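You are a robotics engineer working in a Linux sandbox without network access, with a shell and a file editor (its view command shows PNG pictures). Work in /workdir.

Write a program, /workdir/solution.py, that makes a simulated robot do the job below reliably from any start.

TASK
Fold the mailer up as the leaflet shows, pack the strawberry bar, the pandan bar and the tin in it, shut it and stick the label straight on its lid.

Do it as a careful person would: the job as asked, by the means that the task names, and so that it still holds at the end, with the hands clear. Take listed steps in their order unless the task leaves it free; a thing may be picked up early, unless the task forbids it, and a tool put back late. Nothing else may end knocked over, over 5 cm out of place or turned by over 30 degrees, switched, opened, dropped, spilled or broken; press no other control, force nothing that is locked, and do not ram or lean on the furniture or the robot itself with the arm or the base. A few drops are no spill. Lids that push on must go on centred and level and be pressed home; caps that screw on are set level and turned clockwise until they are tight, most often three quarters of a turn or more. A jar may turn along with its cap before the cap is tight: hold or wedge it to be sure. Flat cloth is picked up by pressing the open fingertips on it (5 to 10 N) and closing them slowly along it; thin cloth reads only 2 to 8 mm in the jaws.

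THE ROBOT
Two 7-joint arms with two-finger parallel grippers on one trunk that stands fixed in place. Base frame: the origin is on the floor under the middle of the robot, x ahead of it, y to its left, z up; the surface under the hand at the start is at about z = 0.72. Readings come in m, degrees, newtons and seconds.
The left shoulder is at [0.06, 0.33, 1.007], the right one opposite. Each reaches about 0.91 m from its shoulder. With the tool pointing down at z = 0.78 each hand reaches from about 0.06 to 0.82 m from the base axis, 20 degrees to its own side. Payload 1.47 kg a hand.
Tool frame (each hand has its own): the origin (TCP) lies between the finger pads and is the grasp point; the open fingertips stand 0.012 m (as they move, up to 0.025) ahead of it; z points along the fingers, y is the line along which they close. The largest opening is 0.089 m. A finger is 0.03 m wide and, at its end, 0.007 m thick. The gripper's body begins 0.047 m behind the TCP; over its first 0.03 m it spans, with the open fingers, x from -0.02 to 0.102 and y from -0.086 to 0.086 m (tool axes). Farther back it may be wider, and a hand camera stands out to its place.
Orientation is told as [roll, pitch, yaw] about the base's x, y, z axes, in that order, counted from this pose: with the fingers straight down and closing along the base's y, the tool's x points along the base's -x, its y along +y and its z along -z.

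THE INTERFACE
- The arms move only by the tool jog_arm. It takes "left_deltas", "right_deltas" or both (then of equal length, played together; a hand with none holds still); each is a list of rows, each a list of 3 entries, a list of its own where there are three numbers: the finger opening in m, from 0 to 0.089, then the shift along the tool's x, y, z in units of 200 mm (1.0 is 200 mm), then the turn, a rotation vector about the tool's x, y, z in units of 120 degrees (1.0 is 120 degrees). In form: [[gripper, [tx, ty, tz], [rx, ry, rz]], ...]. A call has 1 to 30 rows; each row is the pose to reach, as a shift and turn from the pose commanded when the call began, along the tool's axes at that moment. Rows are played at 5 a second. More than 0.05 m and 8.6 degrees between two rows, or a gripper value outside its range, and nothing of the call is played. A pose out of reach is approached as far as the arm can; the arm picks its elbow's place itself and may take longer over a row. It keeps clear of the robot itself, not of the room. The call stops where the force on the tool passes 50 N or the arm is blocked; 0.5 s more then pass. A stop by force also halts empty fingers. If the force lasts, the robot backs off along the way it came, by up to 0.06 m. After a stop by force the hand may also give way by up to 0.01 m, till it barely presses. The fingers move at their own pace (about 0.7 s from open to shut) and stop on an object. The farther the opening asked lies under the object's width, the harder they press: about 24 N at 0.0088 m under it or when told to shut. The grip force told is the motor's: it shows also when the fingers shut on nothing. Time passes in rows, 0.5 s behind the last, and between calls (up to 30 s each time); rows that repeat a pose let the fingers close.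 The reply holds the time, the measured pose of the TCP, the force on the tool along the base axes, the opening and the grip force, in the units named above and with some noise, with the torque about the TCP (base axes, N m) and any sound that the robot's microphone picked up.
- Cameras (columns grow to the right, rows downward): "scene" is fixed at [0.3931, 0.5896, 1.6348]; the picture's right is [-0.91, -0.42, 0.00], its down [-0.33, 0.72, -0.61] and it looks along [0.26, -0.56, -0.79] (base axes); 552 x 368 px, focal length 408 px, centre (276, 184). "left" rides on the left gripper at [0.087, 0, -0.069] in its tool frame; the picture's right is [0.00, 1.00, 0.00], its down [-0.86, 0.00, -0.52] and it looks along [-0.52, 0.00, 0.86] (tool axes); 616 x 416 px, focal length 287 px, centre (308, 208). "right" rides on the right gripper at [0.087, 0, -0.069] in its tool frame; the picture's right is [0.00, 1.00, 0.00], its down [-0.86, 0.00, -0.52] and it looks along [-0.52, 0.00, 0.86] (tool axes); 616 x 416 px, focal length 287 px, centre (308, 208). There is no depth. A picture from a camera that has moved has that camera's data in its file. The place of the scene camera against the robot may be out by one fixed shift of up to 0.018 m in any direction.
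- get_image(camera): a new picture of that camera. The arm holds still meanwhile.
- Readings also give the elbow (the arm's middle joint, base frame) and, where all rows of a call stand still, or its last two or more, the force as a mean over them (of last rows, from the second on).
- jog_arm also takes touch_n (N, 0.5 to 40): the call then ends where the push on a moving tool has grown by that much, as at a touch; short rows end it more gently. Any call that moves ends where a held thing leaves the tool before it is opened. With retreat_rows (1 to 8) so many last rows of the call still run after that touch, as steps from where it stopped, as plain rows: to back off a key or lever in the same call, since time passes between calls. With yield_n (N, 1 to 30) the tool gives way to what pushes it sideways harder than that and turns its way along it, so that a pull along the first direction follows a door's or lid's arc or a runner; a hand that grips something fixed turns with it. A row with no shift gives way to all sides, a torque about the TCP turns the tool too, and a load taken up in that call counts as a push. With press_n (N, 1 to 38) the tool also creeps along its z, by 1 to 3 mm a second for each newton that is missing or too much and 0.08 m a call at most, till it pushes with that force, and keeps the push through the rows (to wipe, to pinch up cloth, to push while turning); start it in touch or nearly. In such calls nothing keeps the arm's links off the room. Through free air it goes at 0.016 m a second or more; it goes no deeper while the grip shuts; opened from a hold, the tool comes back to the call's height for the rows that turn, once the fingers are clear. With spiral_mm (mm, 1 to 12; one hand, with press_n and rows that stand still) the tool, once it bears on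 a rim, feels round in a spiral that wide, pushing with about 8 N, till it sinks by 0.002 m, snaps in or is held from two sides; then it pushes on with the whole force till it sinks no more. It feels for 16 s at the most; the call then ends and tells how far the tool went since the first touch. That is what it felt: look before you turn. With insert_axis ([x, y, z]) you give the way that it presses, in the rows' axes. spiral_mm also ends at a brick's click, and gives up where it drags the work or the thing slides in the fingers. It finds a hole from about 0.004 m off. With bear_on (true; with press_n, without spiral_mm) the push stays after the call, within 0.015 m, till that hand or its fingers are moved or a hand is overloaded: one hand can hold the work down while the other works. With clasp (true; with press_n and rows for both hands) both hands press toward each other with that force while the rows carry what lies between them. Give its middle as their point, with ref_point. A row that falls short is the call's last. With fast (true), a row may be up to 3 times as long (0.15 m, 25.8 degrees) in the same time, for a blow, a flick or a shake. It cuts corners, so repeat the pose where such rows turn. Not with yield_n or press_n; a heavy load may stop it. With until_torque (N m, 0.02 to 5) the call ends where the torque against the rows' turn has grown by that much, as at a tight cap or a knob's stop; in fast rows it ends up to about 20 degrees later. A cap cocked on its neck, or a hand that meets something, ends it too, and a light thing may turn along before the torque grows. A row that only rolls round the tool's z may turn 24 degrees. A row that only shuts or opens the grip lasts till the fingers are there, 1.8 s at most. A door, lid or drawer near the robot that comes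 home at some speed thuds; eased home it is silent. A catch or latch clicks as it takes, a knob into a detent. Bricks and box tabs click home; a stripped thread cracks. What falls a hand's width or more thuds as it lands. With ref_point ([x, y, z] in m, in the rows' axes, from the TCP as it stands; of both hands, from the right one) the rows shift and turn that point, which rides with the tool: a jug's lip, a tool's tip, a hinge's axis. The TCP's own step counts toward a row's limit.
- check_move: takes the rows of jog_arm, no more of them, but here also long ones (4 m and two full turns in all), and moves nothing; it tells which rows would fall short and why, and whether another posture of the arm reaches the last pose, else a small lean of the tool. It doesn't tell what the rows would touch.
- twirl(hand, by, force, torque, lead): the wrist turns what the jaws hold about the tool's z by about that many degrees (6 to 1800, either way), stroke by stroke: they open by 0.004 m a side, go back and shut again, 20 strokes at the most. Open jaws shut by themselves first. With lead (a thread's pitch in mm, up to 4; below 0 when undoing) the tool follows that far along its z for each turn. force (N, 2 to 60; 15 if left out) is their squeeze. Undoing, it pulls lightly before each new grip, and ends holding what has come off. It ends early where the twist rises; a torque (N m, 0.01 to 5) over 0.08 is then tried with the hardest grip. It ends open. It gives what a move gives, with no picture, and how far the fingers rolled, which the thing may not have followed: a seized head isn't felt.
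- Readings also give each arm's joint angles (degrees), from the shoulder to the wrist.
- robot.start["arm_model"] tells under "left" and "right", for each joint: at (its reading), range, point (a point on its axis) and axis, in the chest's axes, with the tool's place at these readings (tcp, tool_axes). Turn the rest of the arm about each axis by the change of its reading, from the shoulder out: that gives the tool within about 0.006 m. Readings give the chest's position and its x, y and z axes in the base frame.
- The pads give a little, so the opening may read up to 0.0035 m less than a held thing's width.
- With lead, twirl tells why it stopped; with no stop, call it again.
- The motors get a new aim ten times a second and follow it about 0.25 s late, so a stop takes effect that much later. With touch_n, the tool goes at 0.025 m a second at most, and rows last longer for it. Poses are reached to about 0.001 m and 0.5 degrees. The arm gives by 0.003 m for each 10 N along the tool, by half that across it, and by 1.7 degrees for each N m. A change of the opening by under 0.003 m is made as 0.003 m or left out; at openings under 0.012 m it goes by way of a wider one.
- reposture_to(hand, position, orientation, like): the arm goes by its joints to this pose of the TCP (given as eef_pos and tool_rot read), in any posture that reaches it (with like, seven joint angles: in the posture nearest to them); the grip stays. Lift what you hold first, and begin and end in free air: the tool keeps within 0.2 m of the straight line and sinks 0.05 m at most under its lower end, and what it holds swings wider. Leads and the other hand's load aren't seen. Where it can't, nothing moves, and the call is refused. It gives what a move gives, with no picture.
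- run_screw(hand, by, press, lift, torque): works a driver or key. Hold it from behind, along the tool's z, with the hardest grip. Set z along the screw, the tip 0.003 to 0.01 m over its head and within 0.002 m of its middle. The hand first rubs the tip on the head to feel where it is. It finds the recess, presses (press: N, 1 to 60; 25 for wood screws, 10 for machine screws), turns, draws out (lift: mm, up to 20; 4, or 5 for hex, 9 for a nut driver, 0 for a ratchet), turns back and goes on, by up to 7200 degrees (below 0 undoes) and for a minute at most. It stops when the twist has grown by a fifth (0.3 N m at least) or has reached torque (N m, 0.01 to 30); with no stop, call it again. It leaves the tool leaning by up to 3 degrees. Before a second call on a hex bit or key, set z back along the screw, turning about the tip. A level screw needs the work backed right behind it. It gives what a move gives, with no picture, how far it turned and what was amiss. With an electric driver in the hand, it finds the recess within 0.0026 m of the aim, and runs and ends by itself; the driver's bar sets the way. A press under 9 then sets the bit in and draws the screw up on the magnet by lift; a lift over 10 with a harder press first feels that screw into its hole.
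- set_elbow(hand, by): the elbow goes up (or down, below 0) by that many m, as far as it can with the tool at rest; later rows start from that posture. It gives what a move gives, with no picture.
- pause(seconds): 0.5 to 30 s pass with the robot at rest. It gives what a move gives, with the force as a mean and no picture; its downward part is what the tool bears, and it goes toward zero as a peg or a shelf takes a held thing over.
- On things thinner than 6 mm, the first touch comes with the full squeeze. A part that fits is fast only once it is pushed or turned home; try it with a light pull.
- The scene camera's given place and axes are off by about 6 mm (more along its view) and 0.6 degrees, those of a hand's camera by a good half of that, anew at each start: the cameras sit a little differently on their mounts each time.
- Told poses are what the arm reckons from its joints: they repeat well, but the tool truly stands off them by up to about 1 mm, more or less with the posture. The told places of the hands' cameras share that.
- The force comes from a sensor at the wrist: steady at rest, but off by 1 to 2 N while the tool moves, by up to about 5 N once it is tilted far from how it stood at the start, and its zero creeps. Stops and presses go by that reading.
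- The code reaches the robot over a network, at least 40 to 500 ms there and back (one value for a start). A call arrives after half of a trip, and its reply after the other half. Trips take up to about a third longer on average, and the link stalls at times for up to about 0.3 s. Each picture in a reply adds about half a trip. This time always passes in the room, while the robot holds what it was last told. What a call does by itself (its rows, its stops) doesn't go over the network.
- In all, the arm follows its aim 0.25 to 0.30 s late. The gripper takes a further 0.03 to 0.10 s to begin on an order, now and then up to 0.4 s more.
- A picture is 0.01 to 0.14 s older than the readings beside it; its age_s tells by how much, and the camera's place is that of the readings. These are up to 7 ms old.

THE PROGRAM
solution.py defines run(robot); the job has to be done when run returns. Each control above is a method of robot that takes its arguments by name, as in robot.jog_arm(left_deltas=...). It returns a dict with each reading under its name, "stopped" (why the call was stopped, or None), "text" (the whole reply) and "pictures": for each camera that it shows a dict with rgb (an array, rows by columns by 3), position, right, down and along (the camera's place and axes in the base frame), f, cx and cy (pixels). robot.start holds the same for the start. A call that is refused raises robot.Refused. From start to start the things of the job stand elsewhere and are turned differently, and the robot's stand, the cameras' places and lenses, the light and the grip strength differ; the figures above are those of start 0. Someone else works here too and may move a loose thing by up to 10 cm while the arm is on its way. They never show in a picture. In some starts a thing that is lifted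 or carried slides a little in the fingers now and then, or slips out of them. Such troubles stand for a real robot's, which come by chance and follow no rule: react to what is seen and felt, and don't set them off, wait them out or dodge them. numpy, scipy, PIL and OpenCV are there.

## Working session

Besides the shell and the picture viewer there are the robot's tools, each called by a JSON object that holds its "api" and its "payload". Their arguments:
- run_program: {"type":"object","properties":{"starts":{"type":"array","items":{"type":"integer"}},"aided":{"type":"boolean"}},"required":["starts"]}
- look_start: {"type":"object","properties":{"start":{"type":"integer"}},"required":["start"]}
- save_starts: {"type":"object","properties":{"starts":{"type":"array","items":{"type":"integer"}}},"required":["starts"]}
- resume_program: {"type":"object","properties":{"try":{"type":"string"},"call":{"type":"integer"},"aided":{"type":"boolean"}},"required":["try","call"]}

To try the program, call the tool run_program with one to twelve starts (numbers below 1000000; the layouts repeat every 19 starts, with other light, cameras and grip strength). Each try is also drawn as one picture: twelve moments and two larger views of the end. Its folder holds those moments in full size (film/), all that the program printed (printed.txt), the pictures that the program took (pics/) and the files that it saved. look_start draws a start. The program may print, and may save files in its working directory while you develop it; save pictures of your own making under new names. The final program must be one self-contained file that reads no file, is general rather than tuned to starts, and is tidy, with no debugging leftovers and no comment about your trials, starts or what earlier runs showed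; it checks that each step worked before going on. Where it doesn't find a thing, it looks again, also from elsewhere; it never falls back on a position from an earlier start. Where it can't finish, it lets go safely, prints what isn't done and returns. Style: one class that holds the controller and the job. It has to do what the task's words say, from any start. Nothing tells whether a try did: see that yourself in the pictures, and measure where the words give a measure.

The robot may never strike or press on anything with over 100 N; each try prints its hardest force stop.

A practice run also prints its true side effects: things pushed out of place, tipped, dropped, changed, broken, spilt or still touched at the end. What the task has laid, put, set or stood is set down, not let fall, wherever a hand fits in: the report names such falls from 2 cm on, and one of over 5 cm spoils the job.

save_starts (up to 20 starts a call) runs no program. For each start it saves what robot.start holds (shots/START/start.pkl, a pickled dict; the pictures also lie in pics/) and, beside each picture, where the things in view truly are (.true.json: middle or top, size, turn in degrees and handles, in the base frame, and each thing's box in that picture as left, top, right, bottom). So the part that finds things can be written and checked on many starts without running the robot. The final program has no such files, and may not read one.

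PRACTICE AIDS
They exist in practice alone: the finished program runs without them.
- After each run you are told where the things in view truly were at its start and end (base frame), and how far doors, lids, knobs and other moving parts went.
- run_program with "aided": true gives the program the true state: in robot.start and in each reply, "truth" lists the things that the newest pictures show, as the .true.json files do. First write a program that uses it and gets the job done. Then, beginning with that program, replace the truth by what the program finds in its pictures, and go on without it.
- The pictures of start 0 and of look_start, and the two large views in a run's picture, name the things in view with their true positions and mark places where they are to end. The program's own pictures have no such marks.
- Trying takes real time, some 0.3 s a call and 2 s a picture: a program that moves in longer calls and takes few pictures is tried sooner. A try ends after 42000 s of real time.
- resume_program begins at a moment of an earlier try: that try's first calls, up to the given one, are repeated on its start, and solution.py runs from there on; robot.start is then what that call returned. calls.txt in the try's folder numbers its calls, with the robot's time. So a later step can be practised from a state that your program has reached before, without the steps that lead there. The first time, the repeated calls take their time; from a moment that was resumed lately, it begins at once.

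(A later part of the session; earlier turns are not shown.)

```bash
cd /workdir && ls && wc -l core.py shape.py eye.py see.py fold.py pack.py flow.py st.py dev.py && cat mk.sh && cat core.py
```

```text
__pycache__
core.py
dev.py
dry.py
e1.py
e2.py
e3.py
e4.py
eye.py
fitk.py
flow.py
fold.py
geo.py
job.py
kin.py
lg.py
lib0.py
lib1.py
lib2.py
lk.py
m2.py
mk.sh
model.py
old
pack.py
pics
runs
see.py
shape.py
shots
solution.py
st.py
start0
sv.py
t1.py
t10.py
t11.py
t12.py
t13.py
t14.py
t15.py
t16.py
t17.py
t18.py
t19.py
t2.py
t20.py
t21.py
t3.py
t4.py
t5.py
t6.py
t7.py
t8.py
t9.py
tools_geo.py
tools_list.py
up.py
v
vis.py
  332 core.py
  192 shape.py
  186 eye.py
  184 see.py
  214 fold.py
  277 pack.py
   40 flow.py
   28 st.py
   71 dev.py
 1524 total
#!/bin/bash
# mk.sh "stage stage next:stop" [run number]
cd /workdir
R=""; [ -n "$2" ] && R=$(basename $(ls -d runs/$2*))
python3 - <<P
core=open('core.py').read(); i=core.index('class Job')
import os
parts=[core[:i],open('shape.py').read(),open('eye.py').read(),'\n\n',core[i:]]+[open(f).read() for f in ('see.py','fold.py','pack.py','flow.py') if os.path.exists(f)]
open('job.py','w').write(''.join(parts))
open('solution.py','w').write(''.join(parts)+open('dev.py').read()+open('st.py').read()+'a,b=%r; STAGES=(ALL+["end"])[ALL.index(a):(ALL+["end"]).index(b)]+[b+":stop"]; RESUME=%r; VERBOSE=${V:-0}\n'%('$1'.split(),'$R'))
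if '$R':
    import pickle; print('$R call',pickle.load(open('runs/$R/state_'+'$1'.split()[0]+'.pkl','rb'))['n'])
P
python3 -m py_compile solution.py
import re
from types import SimpleNamespace

import cv2
import numpy as np
from scipy.spatial.transform import Rotation

HANDS = ('left', 'right')
X, Y, Z = np.eye(3)
DOWN = np.diag([-1., 1., -1.])
HALF_TURN = np.diag([-1., -1., 1.])
JOINT_STIFFNESS = np.array([380., 450., 1500., 2500., 1500., 330., 1e4])
OPEN = 89.
CLEAR = 330.


def sin(deg):
    return np.sin(np.radians(deg))


def cos(deg):
    return np.cos(np.radians(deg))


def compass(deg):
    return np.array([cos(deg), sin(deg), 0.])


def turn(axis, deg):
    return cv2.Rodrigues(np.radians(deg) * np.asarray(axis, float))[0]


def tool(camera, lean_x=0., lean_y=0.):
    """Fingers down, the camera toward a compass angle, the wrist leaning toward +x and +y."""
    return turn(Y, lean_x) @ turn(X, -lean_y) @ turn(Z, camera - 180) @ DOWN


def finger_reach(opening):
    """How far the fingertips stand ahead of the TCP."""
    return np.sqrt(55. ** 2 - (opening / 2 - 9) ** 2) - 29.9


def pose(point, axes, opening=0., offset=(0, 0, 0)):
    """The pose (TCP, axes, opening) that puts a point, offset from between the fingertips, at point."""
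    return np.asarray(point, float) - axes @ (offset + finger_reach(opening) * Z), axes, opening


def shifted(p, by):
    return p[0] + by, p[1], p[2]


def up(p, by):
    return shifted(p, by * Z)


def opened(p, opening):
    return p[0], p[1], opening


def flipped(p):
    return p[0], p[1] @ HALF_TURN, p[2]


class Job:
    def __init__(self, robot):
        self.robot = robot
        self.reply = robot.start
        self.aim = {h: self.measured(h) for h in HANDS}
        self.chain = {h: self.read_chain(h) for h in HANDS}
        self.table = 720.
        self.held = {}
        self.cast = {}
        self.mount = {h: np.zeros(6) for h in HANDS}
        self.place, self.folds = None, {}
        self.edge, self.board, self.label = None, None, None
        self.set_frame((0, 0, 0))

    # ---- frames and readings

    def set_frame(self, place, side=1):
        """Work in the frame at (x, y, yaw) on the table; side -1 mirrors it and swaps the hands."""
        self.origin = np.array([place[0], place[1], self.table])
        self.mirror = np.diag([1., side, 1.])
        self.axes = turn(Z, place[2]) @ self.mirror
        self.side = side
        self.near, self.far = HANDS[::side]

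    def to_base(self, p):
        return self.origin + self.axes @ p[0], self.axes @ p[1] @ self.mirror, p[2]

    def to_frame(self, p):
        return self.axes.T @ (p[0] - self.origin), self.axes.T @ p[1] @ self.mirror, p[2]

    def measured(self, hand):
        axes = Rotation.from_euler('xyz', self.reply[hand + '_tool_rot'], degrees=True).as_matrix() @ DOWN
        return 1000 * np.array(self.reply[hand + '_eef_pos']), axes, self.opening(hand)

    def opening(self, hand):
        return float(np.clip(1000 * self.reply[hand + '_grip_width'], 0, OPEN))

    def aimed(self, hand):
        return self.to_frame(self.aim[hand])

    def actual(self, hand):
        return self.to_frame(self.measured(hand))

    def force(self, hand):
        return self.axes.T @ self.reply[hand + '_contact_force']

    # ---- arm model

    def read_chain(self, hand):
        model, chest = self.robot.start['arm_model'][hand], np.array(self.robot.start['chest position'])
        axis = np.array(model['axis'])
        axis /= np.linalg.norm(axis, axis=1)[:, None]
        cross = np.array([np.cross(np.eye(3), a) for a in axis])
        return dict(at=np.radians(model['at']), limit=np.radians(model['range']), axis=axis, cross=cross,
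                    cross2=cross @ cross, point=model['point'] + chest, tcp=model['tcp'] + chest,
                    axes=Rotation.from_matrix(np.array(model['tool_axes']).T).as_matrix())

    def forward(self, hand, q):
        """TCP (m), tool axes, and each joint's point and axis at the joint angles q."""
        c = self.chain[hand]
        d = (q - c['at'])[:, None, None]
        turns = np.eye(3) + np.sin(d) * c['cross'] + (1 - np.cos(d)) * c['cross2']
        rot, shift, points, axes = np.eye(3), np.zeros(3), np.empty((7, 3)), np.empty((7, 3))
        for i in range(7):
            points[i], axes[i] = rot @ c['point'][i] + shift, rot @ c['axis'][i]
            rot = rot @ turns[i]
            shift = points[i] - rot @ c['point'][i]
        return rot @ c['tcp'] + shift, rot @ c['axes'], points, axes

    def inverse(self, hand, target, q, rest=None):
        """Joint angles near q that reach a base-frame pose, or None."""
        low, high = self.chain[hand]['limit'].T
        for _ in range(40):
            tcp, rot, points, axes = self.forward(hand, q)
            error = np.r_[target[0] / 1000 - tcp, 0.3 * Rotation.from_matrix(target[1] @ rot.T).as_rotvec()]
            jac = np.vstack([np.cross(axes, tcp - points).T, 0.3 * axes.T])
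            inv = jac.T @ np.linalg.inv(jac @ jac.T + 1e-4 * np.eye(6))
            step = inv @ error
            if rest is not None:
                pull = 0.3 * (rest - q) * [0, 0, 1, 0, 0.3, 0, 0]
                step += pull - inv @ (jac @ pull)
            size = np.abs(step).max()
            q = np.clip(q + step * min(1, 0.3 / (size + 1e-9)), low + 0.02, high - 0.02)
            if size < 3e-3:
                break
        return q if np.linalg.norm(error) < 0.003 else None

    def posture(self, hand, path):
        """The most comfortable way to follow a path: its ease (degrees to spare) and first joint angles."""
        c = self.chain[hand]
        targets = [self.to_base(p) for p in path]
        away = targets[0][0] / 1000 - c['point'][0]
        heading = np.degrees(np.arctan2(away[1], away[0])) * c['axis'][0][2]
        best = -99., None
        for elbow, wrist in ((0, 0), (0, 80), (0, -80), (40, 60), (-40, -60), (40, -60), (-40, 60)):
            for spin in (-115, 0, 115):
                rest = np.radians([heading - elbow, 10, elbow, 115, wrist, 60, spin])
                angles = [self.inverse(hand, targets[0], rest, rest)]
                while angles[-1] is not None and len(angles) < len(targets):
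                    angles.append(self.inverse(hand, targets[len(angles)], angles[-1]))
                if angles[-1] is None:
                    continue
                q, limit = np.degrees(angles), np.degrees(c['limit'])
                ease = min(40, (q - limit[:, 0]).min(), (limit[:, 1] - q).min(), 1.5 * (178 - q[:, 3].max()),
                           q[:, 3].min() - 25)
                ease -= 0.05 * np.abs(q[:, [2, 4]]).max(0).sum()
                if ease > best[0]:
                    best = ease, q[0]
            if best[0] > 30:
                break
        return best

    def compliance(self, hand):
        """How many mm the tool gives for each newton on it."""
        tcp, _, points, axes = self.forward(hand, np.radians(self.reply[hand + '_joint angles']))
        jac = self.axes.T @ np.cross(axes, tcp - points).T
        return 1000 * (jac / JOINT_STIFFNESS) @ jac.T + 0.05 * np.eye(3)

    # ---- moves

    def call(self, name, **arguments):
        self.reply = getattr(self.robot, name)(**arguments)
        return self.reply

    def rows(self, paths, step, angle):
        """Cut the hands' paths (of equal length) into rows of at most step mm and angle degrees."""
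        last = {h: self.aim[h] for h in paths}
        rows = {h: [] for h in paths}
        for stage in zip(*paths.values()):
            goal = {h: self.to_base(p) for h, p in zip(paths, stage)}
            spin = {h: Rotation.from_matrix(last[h][1].T @ goal[h][1]).as_rotvec(degrees=True) for h in paths}
            count = max(max(np.linalg.norm(goal[h][0] - last[h][0]) / step, np.linalg.norm(spin[h]) / angle)
                        for h in paths)
            count = max(1, int(np.ceil(count - 1e-3)))
            for h in paths:
                for part in np.arange(1, count + 1) / count:
                    rows[h].append((last[h][0] + part * (goal[h][0] - last[h][0]),
                                    last[h][1] @ turn(spin[h], part), goal[h][2]))
            last = goal
        return rows

    def deltas(self, hand, rows):
        place, axes, _ = self.aim[hand]
        return [[float(g) / 1000, (axes.T @ (p - place) / 200).tolist(),
                 (Rotation.from_matrix(axes.T @ r).as_rotvec(degrees=True) / 120).tolist()] for p, r, g in rows]

    def follow(self, hand, *path, other=None, step=35, angle=7.5, settle=0, carrying=False, **options):
        """Follow the path (and the other hand its own); False where the robot stopped or fell short."""
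        paths = {hand: path}
        if other:
            paths[HANDS[hand == 'left']] = other
        rows = {h: r + r[-1:] * settle for h, r in self.rows(paths, step, angle).items()}
        while rows[hand]:
            size = int(np.ceil(len(rows[hand]) / np.ceil(len(rows[hand]) / 22)))
            reply = self.call('jog_arm', **{h + '_deltas': self.deltas(h, r[:size]) for h, r in rows.items()}, **options)
            self.aim.update({h: r[size - 1] for h, r in rows.items()})
            if reply['stopped']:
                self.recover_aims(rows)
                if carrying or 'held thing left' not in reply['text']:
                    return False
                size = int(re.search(r'in row (\d+)', reply['text']).group(1))
                ahead = self.rows({h: [self.to_frame(r[size - 1])] for h, r in rows.items()}, step, angle)
                rows = {h: ahead[h] + r[size:] for h, r in rows.items()}
            elif 'out of reach' in reply['text'] or 'would meet' in reply['text']:
                self.aim.update({h: opened(self.measured(h), self.aim[h][2]) for h in rows})
                return False
            else:
                rows = {h: r[size:] for h, r in rows.items()}
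        return True

    def move(self, hand, *path, **how):
        if not self.follow(hand, *path, **how):
            raise RuntimeError(f'the {hand} arm was stopped on its way')

    def recover_aims(self, moving):
        """A stop makes both arms aim where they stand: take that over, and restore a hold on the card."""
        holds = {h: self.aimed(h) for h in self.held if h not in moving}
        self.aim = {h: opened(self.measured(h), self.aim[h][2]) for h in HANDS}
        stop = self.reply
        for h, at in holds.items():
            self.follow(h, at, step=5)
        self.reply = {**self.reply, 'text': stop['text']}

    def rise(self, hand, height=CLEAR):
        here = self.aimed(hand)
        if here[0][2] < height - 5:
            self.follow(hand, up(here, height - here[0][2]), step=45)

    def repose(self, hand, target, angles):
        """Go by the joints to a base-frame pose; False where the robot finds no way."""
        place, axes, _ = target
        try:
            self.call('reposture_to', hand=hand, position=(place / 1000).tolist(), like=angles.tolist(),
                      orientation=Rotation.from_matrix(axes @ DOWN).as_euler('xyz', degrees=True).tolist())
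        except self.robot.Refused:
            return False
        self.aim[hand] = place, axes, self.aim[hand][2]
        if np.linalg.norm(self.measured(hand)[0] - place) > 10:
            self.recover_aims([hand])
            return False
        return True

    def park(self, hand):
        """Take a hand up and out to its side, into a known posture."""
        sign = 1 if hand == 'left' else -1
        home = np.array([380., 400. * sign, self.table + CLEAR]), tool(0), 0.
        if np.linalg.norm(self.aim[hand][0] - home[0]) > 10:
            self.rise(hand)
            if not self.repose(hand, home, self.posture(hand, [self.to_frame(home)])[1]):
                self.follow(hand, self.to_frame((home[0], *self.aim[hand][1:])))

    def approach(self, hand, path, height=CLEAR):
        """Bring a hand high over the path's first pose, in a posture that can follow all of it."""
        over = up(path[0], max(0, height - path[0][0][2]))
        ease, angles = self.posture(hand, [over, *path])
        if angles is None:
            raise RuntimeError(f'the {hand} arm cannot reach its work')
        self.rise(hand, height)
        if not self.repose(hand, self.to_base(over), angles):
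            self.park(hand)
            if not self.repose(hand, self.to_base(over), angles):
                raise RuntimeError(f'the {hand} arm finds no way to its work')
        return ease

    def touch(self, hand, goal, force=3, step=3):
        """Move toward goal until something is felt; the pose there, or None."""
        start = self.aimed(hand)[0]
        if self.follow(hand, goal, step=step, touch_n=force):
            return None
        way = (goal[0] - start) / np.linalg.norm(goal[0] - start)
        stop = start + (self.actual(hand)[0] - start) @ way * way, *goal[1:]
        self.aim[hand] = self.to_base(stop)
        return stop

    def bear(self, hand, at, force, tries=3, within=1.5, along=np.eye(3)):
        """Aim past a pose until the force on the tool is the wanted one (along some directions)."""
        give = self.compliance(hand)
        offset = -give @ force
        for _ in range(tries):
            self.move(hand, shifted(at, offset), step=4, settle=1)
            error = along @ (force - self.force(hand))
            if np.linalg.norm(error) < within:
                break
            offset = offset - give @ error

    def hold_down(self, hand, at, force=28):
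        """Pin the card to the table with closed fingertips."""
        at = self.touch(hand, up(at, -8), step=4)
        if at is None:
            raise RuntimeError('no card under the holding hand')
        self.held[hand] = at
        self.bear(hand, self.held[hand], force * Z, within=3)

    def let_up(self, hand, by=30):
        at = self.held.pop(hand)
        self.move(hand, at, step=5)
        self.move(hand, up(at, by))

    def withdraw(self):
        """After a setback: ease off, let go and draw both hands back along their fingers."""
        self.held = {}
        for hand in sorted(HANDS, key=lambda h: -self.aim[h][0][2]):
            here = self.actual(hand)
            self.aim[hand] = self.to_base(opened(self.aimed(hand), here[2]))
            if here[0][2] < CLEAR - 60:
                here = opened(here, min(OPEN, here[2] + 16))
                self.follow(hand, here, step=6, settle=2)
                self.follow(hand, shifted(here, 20 * Z - 70 * here[1][:, 2]), step=12)
            self.rise(hand)
```

```bash
cd /workdir && cat shape.py && cat see.py
```

```text
def box(x0, x1, y0, y1):
    return [(x0, y0), (x1, y0), (x1, y1), (x0, y1)]


def grown(polygon, by):
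    return polygon * (1 + by / np.abs(polygon).max(0))


def prism(polygon, low, high):
    return np.array([(x, y, z) for z in (low, high) for x, y in polygon], float)


def placed(solids, place, height):
    """Solids moved to (x, y, yaw) at a height."""
    axes = turn(Z, place[2]).T
    return [solid @ axes + [place[0], place[1], height] for solid in solids]


def within(point, place, rectangle):
    """Whether a point lies in a rectangle centred at (x, y, yaw)."""
    return bool((np.abs((point - place)[:2] @ turn(Z, place[2])[:2, :2]) < np.max(rectangle, 0)).all())


# The blank in mm: x toward the lid, y to the left. Each panel: parent, hinge point, hinge axis, outline.
def blank_panels():
    panels = {
        'floor': (None, (0, 0), X, box(-56.4, 56.4, -93, 93)),
        'front': ('floor', (-56.4, 0), Y, box(-131, -56.4, -90, 90)),
        'back': ('floor', (56.4, 0), -Y, box(56.4, 131.7, -90, 90)),
        'lid': ('back', (131.7, 0), -Y, box(131.7, 241.5, -82, 82)),
        'tuck': ('lid', (241.5, 0), -Y, [(241.5, -77.5), (290, -77.5), (304, -71.5), (310, -57.5),
                                         (310, 57.5), (304, 71.5), (290, 77.5), (241.5, 77.5)])}
    ear = [(58.5, 89.8), (129, 89.8), (127.5, 117), (113.5, 142), (58.5, 142)]
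    for side, sign in (('left ', 1), ('right ', -1)):
        for name, parent, hinge, outline in (
                ('back ear', 'back', 89.8, ear),
                ('front ear', 'front', 89.8, [(-x, y) for x, y in ear]),
                ('outer', 'floor', 93, box(-57.5, 57.5, 93, 168.4)),
                ('top', side + 'outer', 168.4, box(-54, 54, 168.4, 175.2)),
                ('inner', side + 'top', 175.2, [(-53.5, 175.2), (53.5, 175.2), (50.5, 248.5), (-50.5, 248.5)]),
                ('wing', 'lid', 81.8, [(134.5, 81.8), (235, 81.8), (212, 147.5), (180, 147.5), (160, 130), (144, 108)])):
            panels[side + name] = parent, (0, sign * hinge), sign * X, [(x, sign * y) for x, y in outline]
    return panels


PANELS = blank_panels()

# Lifting by an edge: fold angle, push on the edge (N), fingertip past the edge, yaw, pitch, roll, opening.
BACK_LIFT = [(5, 6, 6, -28, 6, 14), (12, 5.5, 6, -27, 8, 16), (22, 5, 6, -26, 10, 18), (35, 4, 7, -23, 10, 20),
             (50, 2, 8, -17, 10, 20), (65, 0, 10, -10, 10, 20), (80, 0, 13, -3, 10, 20), (90, 0, 15, 0, 5, 20)]
FRONT_LIFT = [(12, 6.5, 6, -9, 5, 14, 89), (20, 6.5, 6, -8, 7, 14, 89), (30, 6, 6, -7, 10, 12, 89),
              (40, 5, 7, -5, 12, 10, 89), (48, 4, 8, -3, 14, 8, 76), (55, 3, 9, -2, 14, 8, 60),
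              (62, 2, 10, 0, 14, 8, 44), (70, 0, 11, 0, 14, 8, 28)]
SIDE_LIFT = [(5, 4.5, 6, -9, 5, 14, 89), (12, 4, 6, -9, 7, 14, 89), (22, 4, 6, -8, 10, 12, 89),
             (35, 3, 7, -6, 14, 10, 89), (50, 2, 8, -3, 18, 6, 75), (62, 0, 10, 0, 20, 3, 55),
             (74, 0, 12, 0, 20, 0, 35), (84, 0, 12, 0, 20, 0, 18)]
# Bending the back wall over: fold angle, radius, fingertip past that, y, lean toward x, lean toward y.
BACK_CREASE = [(26, 180, 14, 120, 12, 24), (28, 164, 14, 120, 12, 24), (42, 164, 14, 120, 12, 24),
               (56, 164, 14, 120, 12, 24), (70, 164, 14, 120, 10, 24), (84, 164, 14, 120, 10, 24),
               (98, 146, 0, 116, 8, 24), (112, 142, 0, 108, 6, 22), (124, 136, 0, 92, 4, 18),
               (128, 115, 0, 66, 4, 12), (126, 88, 0, 50, 4, 8), (124, 63, 0, 40, 4, 6), (160, 62, 0, 40, 4, 6)]
# Sweeping an ear: angle round its hinge, radius, height, camera, lean toward x, lean toward y.
EAR_SWEEP = {
    1: [(-68, 50, 14, 0, 12, 44), (-30, 46, 14, 0, 8, 44), (0, 45, 14, 0, 6, 44), (25, 45, 15, 0, 3, 44),
        (45, 45, 17, 3, 0, 45), (65, 45, 19, 6, -3, 46), (85, 44, 22, 10, -5, 46), (105, 44, 22, 14, -6, 46),
        (120, 44, 21, 17, -6, 46), (133, 44, 20, 20, -6, 46)],
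    -1: [(-70, 54, 11, 0, -12, 28), (-30, 46, 11, 0, -10, 28), (0, 45, 11, 0, -9, 28), (25, 45, 13, 4, -6, 28),
         (45, 45, 16, 10, -3, 30), (65, 45, 19, 18, 0, 32), (85, 44, 22, 26, 0, 34), (105, 44, 22, 32, 0, 36),
         (120, 44, 21, 36, 0, 38), (133, 44, 20, 38, 0, 40)]}


def panel_frames(folds):
    """Each panel's rotation and shift from the flat blank, for the given fold angles."""
    frames = {None: (np.eye(3), np.zeros(3))}
    for name, (parent, hinge, axis, _) in PANELS.items():
        rot, shift = frames[parent]
        fold, pivot = turn(axis, folds.get(name, 0)), np.array([*hinge, 1.5])
        frames[name] = rot @ fold, shift + rot @ (pivot - fold @ pivot)
    return frames


def panel_point(folds, name, point):
    rot, shift = panel_frames(folds)[name]
    return rot @ point + shift


SLABS = {name: prism(panel[3], 0, 3) for name, panel in PANELS.items()}


def mailer_solids(folds):
    frames = panel_frames(folds)
    return [slab @ frames[name][0].T + frames[name][1] for name, slab in SLABS.items()]


def hook_axes(outward, aside, yaw, pitch, roll):
    """Fingers closing along a compass angle, the wrist leaning outward by pitch and aside by roll."""
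    return turn(Z, outward - aside * yaw) @ turn(Y, pitch) @ turn(X, -aside * roll) @ tool(90)


def on_hinge(hinge, outward, aside, along, angle, radius, depth, yaw, pitch, roll, opening=OPEN):
    """The outer finger's trailing corner against the underside of a panel turned by angle about its hinge."""
    point = (compass(outward) * (hinge + radius * cos(angle) + 1.5 * sin(angle)) + compass(outward + 90) * along
             + Z * (1.5 + radius * sin(angle) - 1.5 * cos(angle)))
    return pose(point, hook_axes(outward, aside, yaw, pitch, roll), opening, (14 * aside, opening / 2, -depth))


def on_wing(angle, radius, depth, yaw, pitch, roll, along=121):
    return on_hinge(56.4, 0, 1, along, angle, radius, depth, yaw, pitch, roll)


def on_front(*how):
    return flipped(on_hinge(56.4, 180, -1, -58, *how))


# Things to pack: the solid, its width, the hand's lean and place along it, where it is set down and its last y.
BAR = np.vstack([prism(box(-49.5, 49.5, -21, 21), 9, 9), prism(box(-44, 44, -18.5, 18.5), 1, 18)])
TIN = prism([26 * compass(angle)[:2] for angle in range(0, 360, 15)], 0, 25)
ITEMS = {'tin': SimpleNamespace(solid=TIN, width=52, lean=-18, ahead=0, x=23, y=-5, last=-51),
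         'strawberry bar': SimpleNamespace(solid=BAR, width=42, lean=-3, ahead=-20, x=2, y=8, last=52),
         'pandan bar': SimpleNamespace(solid=BAR, width=42, lean=-3, ahead=-20, x=2, y=1, last=1)}


def grip_on(thing, place, foot):
    """The hand on a thing that lies at (x, y, yaw) and at the height foot."""
    point = [place[0], place[1], foot + 4 - 15 * sin(thing.lean)] + thing.ahead * compass(place[2])
    return pose(point, turn(Z, place[2]) @ tool(180, thing.lean), thing.width)


# Sweeping a lid wing: fold angle, the hand's lean toward x and toward y.
WING_SWEEP = [(-22, 18, 25), (0, 18, 27), (30, 15, 35), (60, 5, 42), (90, -15, 40), (120, -32, 25), (140, -40, 12),
              (156, -42, 3)]


def against(point, normal, axes):
    """Closed fingertips set against a face, over a point of it."""
    return pose(point + normal * (np.abs(normal @ axes) @ [15.5, 6.5, 0]), axes)


def on_lid(lid, name, reach, y=0., tuck=0., height=0.):
    """A point of the lid's or the tuck flap's outer face, reach from its hinge, with the box folded up."""
    return panel_point({'back': 90, 'lid': lid, 'tuck': tuck}, name, (PANELS[name][1][0] + reach, y, height))


LABEL, LABEL_Y, FEEDER_HEIGHT = box(-46, 46, -50, 50), -18., 75.4


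def on_label(opening, roll=0.):
    """The lower finger under the label's near left corner, bent up; the label lies about the origin."""
    bend, tip = turn(Y, 40), turn(X, roll)
    point = [-15.3, 16.7, 0.5] + tip @ bend @ [-15, 18, 0]
    return pose(point, tip @ bend @ turn(Z, -12) @ tool(90, -90), opening, (0, -opening / 2, 0))


def viewpoint(target, distance, *how):
    """The pose at which the hand camera has the target in the middle of what the fingers leave free."""
    axes = tool(*how)
    return np.asarray(target, float) - axes @ [87 - distance * sin(19), 0, distance * cos(19) - 69], axes, 0.


def finger_solids(p):
    """The fingers and knuckles of a hand at a pose."""
    tcp, axes, opening = p
    gap, reach = opening / 2, finger_reach(opening)
    finger = np.vstack([prism(box(-16, 16, gap, gap + 7), reach, reach), prism(box(-19, 19, gap, gap + 28), reach - 56, reach - 38)])
    knuckles = prism(box(-20, 20, -52 - 0.41 * opening, 52 + 0.41 * opening), -60, reach - 54)
    return [solid @ axes.T + tcp for solid in (finger, finger * [1, -1, 1], knuckles)]


# Views for truing up a hand camera: distance, camera, lean toward x, lean toward y.
TRUING_VIEWS = [(440, 205, 0, 0), (400, -80, 0, 25), (400, 0, -25, 0), (380, 90, 0, 10)]
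BOARD, FEEDER = box(-100, 100, -75, 75), box(-46, 97, -60, 60)

# Where each stage wants the mailer, seen from the left: the best (x, y, yaw), the leeway in each, the points that
# need the table under them, and the room that the hands need beside the feeder and beside the lower board.
SITES = {
    'back': ((400, 40, 12), (45, 90, 9), [(-42, -40), (-18, -205)], [(92, 275, 0, 165)], []),
    'front': ((480, -20, 0), (80, 80, 12), [(-150, 15), (-150, 60), (-32, -205)], [(-60, 60, -285, 0)], []),
    'side': ((455, -40, 0), (55, 70, 9), [(-58, 93), (-58, -93), (-32, 262)],
             [(-160, 230, 0, 275), (-110, 66, 0, 304)], [(-150, 150, 0, 227), (-32, 32, 0, 280)]),
    'pack': ((450, -20, -8), (45, 70, 14), [(-60, 96), (-60, -96)], [], [(-130, 130, -215, 0)]),
    'shut': ((455, 20, 8), (35, 35, 5), [(-60, 96), (-60, -96)], [(-100, 100, -140, 0)], [])}


def clearance(places, side, polygon, rooms):
    """For each place, how far a polygon on the table stays from some rectangles that ride with the mailer."""
    corners = np.array(polygon)[:, :2]
    points = np.linspace(corners, np.roll(corners, 1, 0), 8, endpoint=False).reshape(-1, 2) - places[:, None, :2]
    c, s = cos(places[:, 2:]), sin(places[:, 2:])
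    x, y = c * points[..., 0] + s * points[..., 1], side * (c * points[..., 1] - s * points[..., 0])
    return np.min([np.maximum(np.maximum(x0 - x, x - x1), np.maximum(y0 - y, y - y1)).min(1)
                   for x0, x1, y0, y1 in rooms], 0)

    # ---- seeing

    def snap(self, hand):
        """A picture of a hand's camera, made ready for measuring."""
        self.call('pause', seconds=0.5)
        picture = self.picture(hand)
        cast = self.cast.setdefault(hand, colour_cast(picture['rgb']))
        axes = Rotation.from_matrix(np.transpose([picture[k] for k in ('right', 'down', 'along')])).as_matrix()
        view = SimpleNamespace(hand=hand, place=1000 * np.array(picture['position']), axes=axes, focal=picture['f'],
                               centre=np.array([picture['cx'], picture['cy']]), maps=colour_maps(picture['rgb'], cast),
                               known=np.ones(picture['rgb'].shape[:2], np.float32))
        view.place, view.axes = remounted(view, self.mount[hand])
        view.known -= cv2.dilate(silhouette(view, finger_solids(self.measured(hand))), np.ones((19, 19)))
        return view

    def picture(self, hand):
        return self.robot.get_image(camera=hand)['pictures'][hand]

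    def peer(self, hand, target, *how):
        """A picture of a target from a viewpoint."""
        at = viewpoint(target, *how)
        self.approach(hand, [at], min(CLEAR, at[0][2]))
        if self.aim[hand][2] > 0:
            self.move(hand, at)
        return self.snap(hand)

    def survey(self, attempt):
        """Find the blank, true up both hand cameras on its outline and note what stands round it."""
        views, outlines = [], [panel[3] for panel in PANELS.values()]
        self.stand_back()
        for side in (1, -1):
            self.set_frame((0, 0, 0), side)
            views.append(self.peer(self.near, (470 + 40 * attempt, 180 - 70 * attempt, 0), 560, 200))
            place, score = search(views, 'card', ground_points((480, 50), 500, 6, self.table + 2), outlines,
                                  [box(-150, 330, -170, 170), box(-80, 80, -270, 270)], range(-60, 61, 3))
            if score < 0.55:
                raise RuntimeError('the blank is not in sight')
            target = min(place[0] + 70, 520), max(side * place[1], -40), 0
            views += [self.peer(self.near, target, *how) for how in TRUING_VIEWS]
            self.park(self.near)
        blank = mailer_solids({})

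        def as_seen(values, view):
            origin, axes = remounted(view, values[3:9] if view.hand == 'left' else values[9:])
            return [(s - origin) @ axes @ view.axes.T + view.place for s in placed(blank, values, self.table)]

        values, support = refine(views, 'card', as_seen, [*place] + 12 * [0], [30, 30, 10] + 2 * [4, 4, 4, .5, .5, .5],
                                 (14, 10, 6, 4, 3, 3))
        self.S(f'survey {score:.2f} {support:.2f} {values.round(1)}')
        if support < 0.75:
            raise RuntimeError('the pictures of the blank do not agree')
        self.place = values[:3]
        for view in views:
            view.place, view.axes = remounted(view, values[3:9] if view.hand == 'left' else values[9:])
        self.mount = {'left': self.mount['left'] + values[3:9], 'right': self.mount['right'] + values[9:]}
        self.find_surroundings(views)

    def find_surroundings(self, views):
        """The table's front edge, the sample board and the label on its feeder."""
        points = ground_points(self.place - [150, 0, 0], 300, 2, self.table)
        shares = [sample(v.known * (1 - silhouette(v, self.mailer())), project(v, points)) for v in views]
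        light = sum(sample(v.maps['light'], project(v, points)) * share for v, share in zip(views, shares))
        profile = light.sum(0) / (sum(shares).sum(0) + 1)
        profile = np.maximum(profile, 0.5 * profile.max())[points[0, :, 0] < self.place[0] - 50]
        self.edge = points[0, 2 + np.argmax(profile[4:] - profile[:-4]), 0]
        self.board, score = search(views, 'board', ground_points(self.place + [150, -300, 0], 330, 5, self.table + 6),
                                   [BOARD], [grown(BOARD, 20)], range(0, 180, 5))
        self.S(f'edge {self.edge:.0f} board {self.board.round()} {score:.2f}')
        if score < 0.4:
            raise RuntimeError('the sample board is not in sight')
        self.label = self.find_label(views, self.place + [170, 300, 0], 330)

    def find_label(self, views, near, reach):
        """The white label, framed on three sides by its dark feeder."""
        place, score = search(views, 'label', ground_points(near, reach, 4, self.table + FEEDER_HEIGHT), [LABEL],
                              [box(-22, 95, -59, 59), LABEL], range(-44, 45, 4))
        place, support = refine(views, 'label', lambda v, _: placed([prism(LABEL, 0, 0.2)], v, self.table + FEEDER_HEIGHT),
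                                place, (5, 5, 8), (6, 4, 3, 3))
        self.S(f'label {place.round(1)} {score:.2f} {support:.2f}')
        if score < 0.5:
            raise RuntimeError('the label is not in sight')
        return place

    def mailer(self):
        return placed(mailer_solids(self.folds), self.place, self.table)

    def look(self, expected=None):
        """Measure the mailer's place and folds from both sides; the folds just worked on may be at any angle."""
        for attempt in range(3):
            views = []
            for hand in HANDS:
                self.rise(hand)
            for side in (1, -1):
                self.set_frame((*self.place[:2], 0), side)
                views.append(self.peer(self.near, (10, 20, 70), 400 + 40 * attempt, 190 + 10 * attempt, 8, 28))
            self.place, folds, support = measure_mailer(views, self.place, self.folds, expected or {}, self.table)
            self.report(views, folds, support, expected)
            if support > 0.45:
                self.folds = folds
                return
        raise RuntimeError('the mailer does not look as it should')

    # ---- placing the mailer

    def best_place(self, stage, side):
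        """The cheapest place for a stage, by the arms' comfort and the room there and on the way; and its cost."""
        ideal, leeway, supports, tall, low = SITES[stage]
        flat = self.folds.get('back', 0) < 70
        if self.folds.get('front', 0) < 70:
            supports = supports + [(10, 150), (10, -150)]
        grid = np.mgrid[330:self.place[0] + 30 if flat else 620:12, -170:210:12, -24:25:4].reshape(3, -1).T
        places = np.vstack([self.place, grid])
        cost = (((places * [1, side, side] - ideal) / leeway) ** 2).sum(1)
        cost[1:] += 0.7
        margin = np.r_[4, np.full(len(grid), 12)]
        for x, y in supports:
            cost += np.maximum(self.edge + margin - places[:, 0] - x * cos(places[:, 2]) + side * y * sin(places[:, 2]), 0)
        for polygon, place, height, rooms in ((FEEDER, self.label, 80, tall), (BOARD, self.board, 35, low)):
            polygon = placed([prism(polygon, 0, 0)[:4]], place, 0)[0]
            card = [(*np.sort(s[:, 0])[[0, -1]], *np.sort(side * s[:, 1])[[0, -1]])
                    for s in mailer_solids(self.folds) if s[:, 2].min() < height]
            cost += np.maximum(12 - clearance(places, side, polygon, card + rooms), 0) ** 2 / 25
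            for part in (0.33, 0.66):
                cost += np.maximum(4 - clearance(self.place + part * (places - self.place), side, polygon, card), 0) ** 2 / 25
        return places[np.argmin(cost)], cost.min()

    def make_room(self, stage, *sides):
        """Move the mailer where a stage is best done, from the better of the sides, and work in that frame."""
        side = min(sides, key=lambda s: self.best_place(stage, s)[1])
        for _ in range(2):
            place, cost = self.best_place(stage, side)
            self.S(f'room {stage} {side} {self.place.round()} -> {place.round()} cost {cost:.1f}')
            if np.allclose(place, self.place):
                break
            (self.carry if self.folds.get('front', 0) > 70 else self.drag)(place)
            self.place = place
            self.look()
        self.set_frame(self.place, side)

    def drag(self, place):
        """Slide the mailer to (x, y, yaw) under both hands, which bear on its flat side panels."""
        ends = {}
        for side in (1, -1):
            options = []
            for camera in (215, 180, 145):
                start = pose([10, 150, 5], tool(camera, -8, 25))
                self.set_frame(place, side)
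                end = self.to_base(start)
                self.set_frame(self.place, side)
                options.append((self.posture(self.near, [up(start, 300), start, self.to_frame(end)])[0], start, end))
            _, start, end = max(options, key=lambda option: option[0])
            self.approach(self.near, [start, self.to_frame(end)])
            ends[self.near] = self.to_base(start), end
        self.set_frame((0, 0, 0))
        start, end = ({h: self.to_frame(ends[h][i]) for h in HANDS} for i in (0, 1))
        self.move('left', up(start['left'], 10), other=[up(start['right'], 10)], step=45)
        for hand in HANDS:
            self.hold_down(hand, start[hand], 13)
        sunk = {h: self.aimed(h)[0] - start[h][0] for h in HANDS}
        self.held = {}
        self.move('left', shifted(end['left'], sunk['left']), other=[shifted(end['right'], sunk['right'])], step=12, angle=3, settle=1)
        self.S('dragged')
        self.move('left', up(end['left'], 10), other=[up(end['right'], 10)], step=8)

    def carry(self, place):
        """Move the mailer to (x, y, yaw) by its upright front wall."""
        grip, options = pose([-56.4, 0, 48], tool(90)), []
        for side in (1, -1):
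            self.set_frame(place, side)
            end = self.to_base(grip)
            self.set_frame(self.place, side)
            end = self.to_frame(end)
            options.append((self.posture(self.near, [up(grip, 300), grip, end])[0], side, end))
        _, side, end = max(options, key=lambda option: option[0])
        self.set_frame(self.place, side)
        hand = self.near
        self.park(self.far)
        self.approach(hand, [grip, end])
        self.move(hand, opened(up(grip, 70), 44), step=45)
        self.move(hand, opened(grip, 44), step=20)
        self.move(hand, grip, settle=1)
        self.move(hand, up(grip, 1), up(end, 1), end, step=10, angle=3)
        self.move(hand, opened(end, 30), opened(up(end, 60), 30))
```

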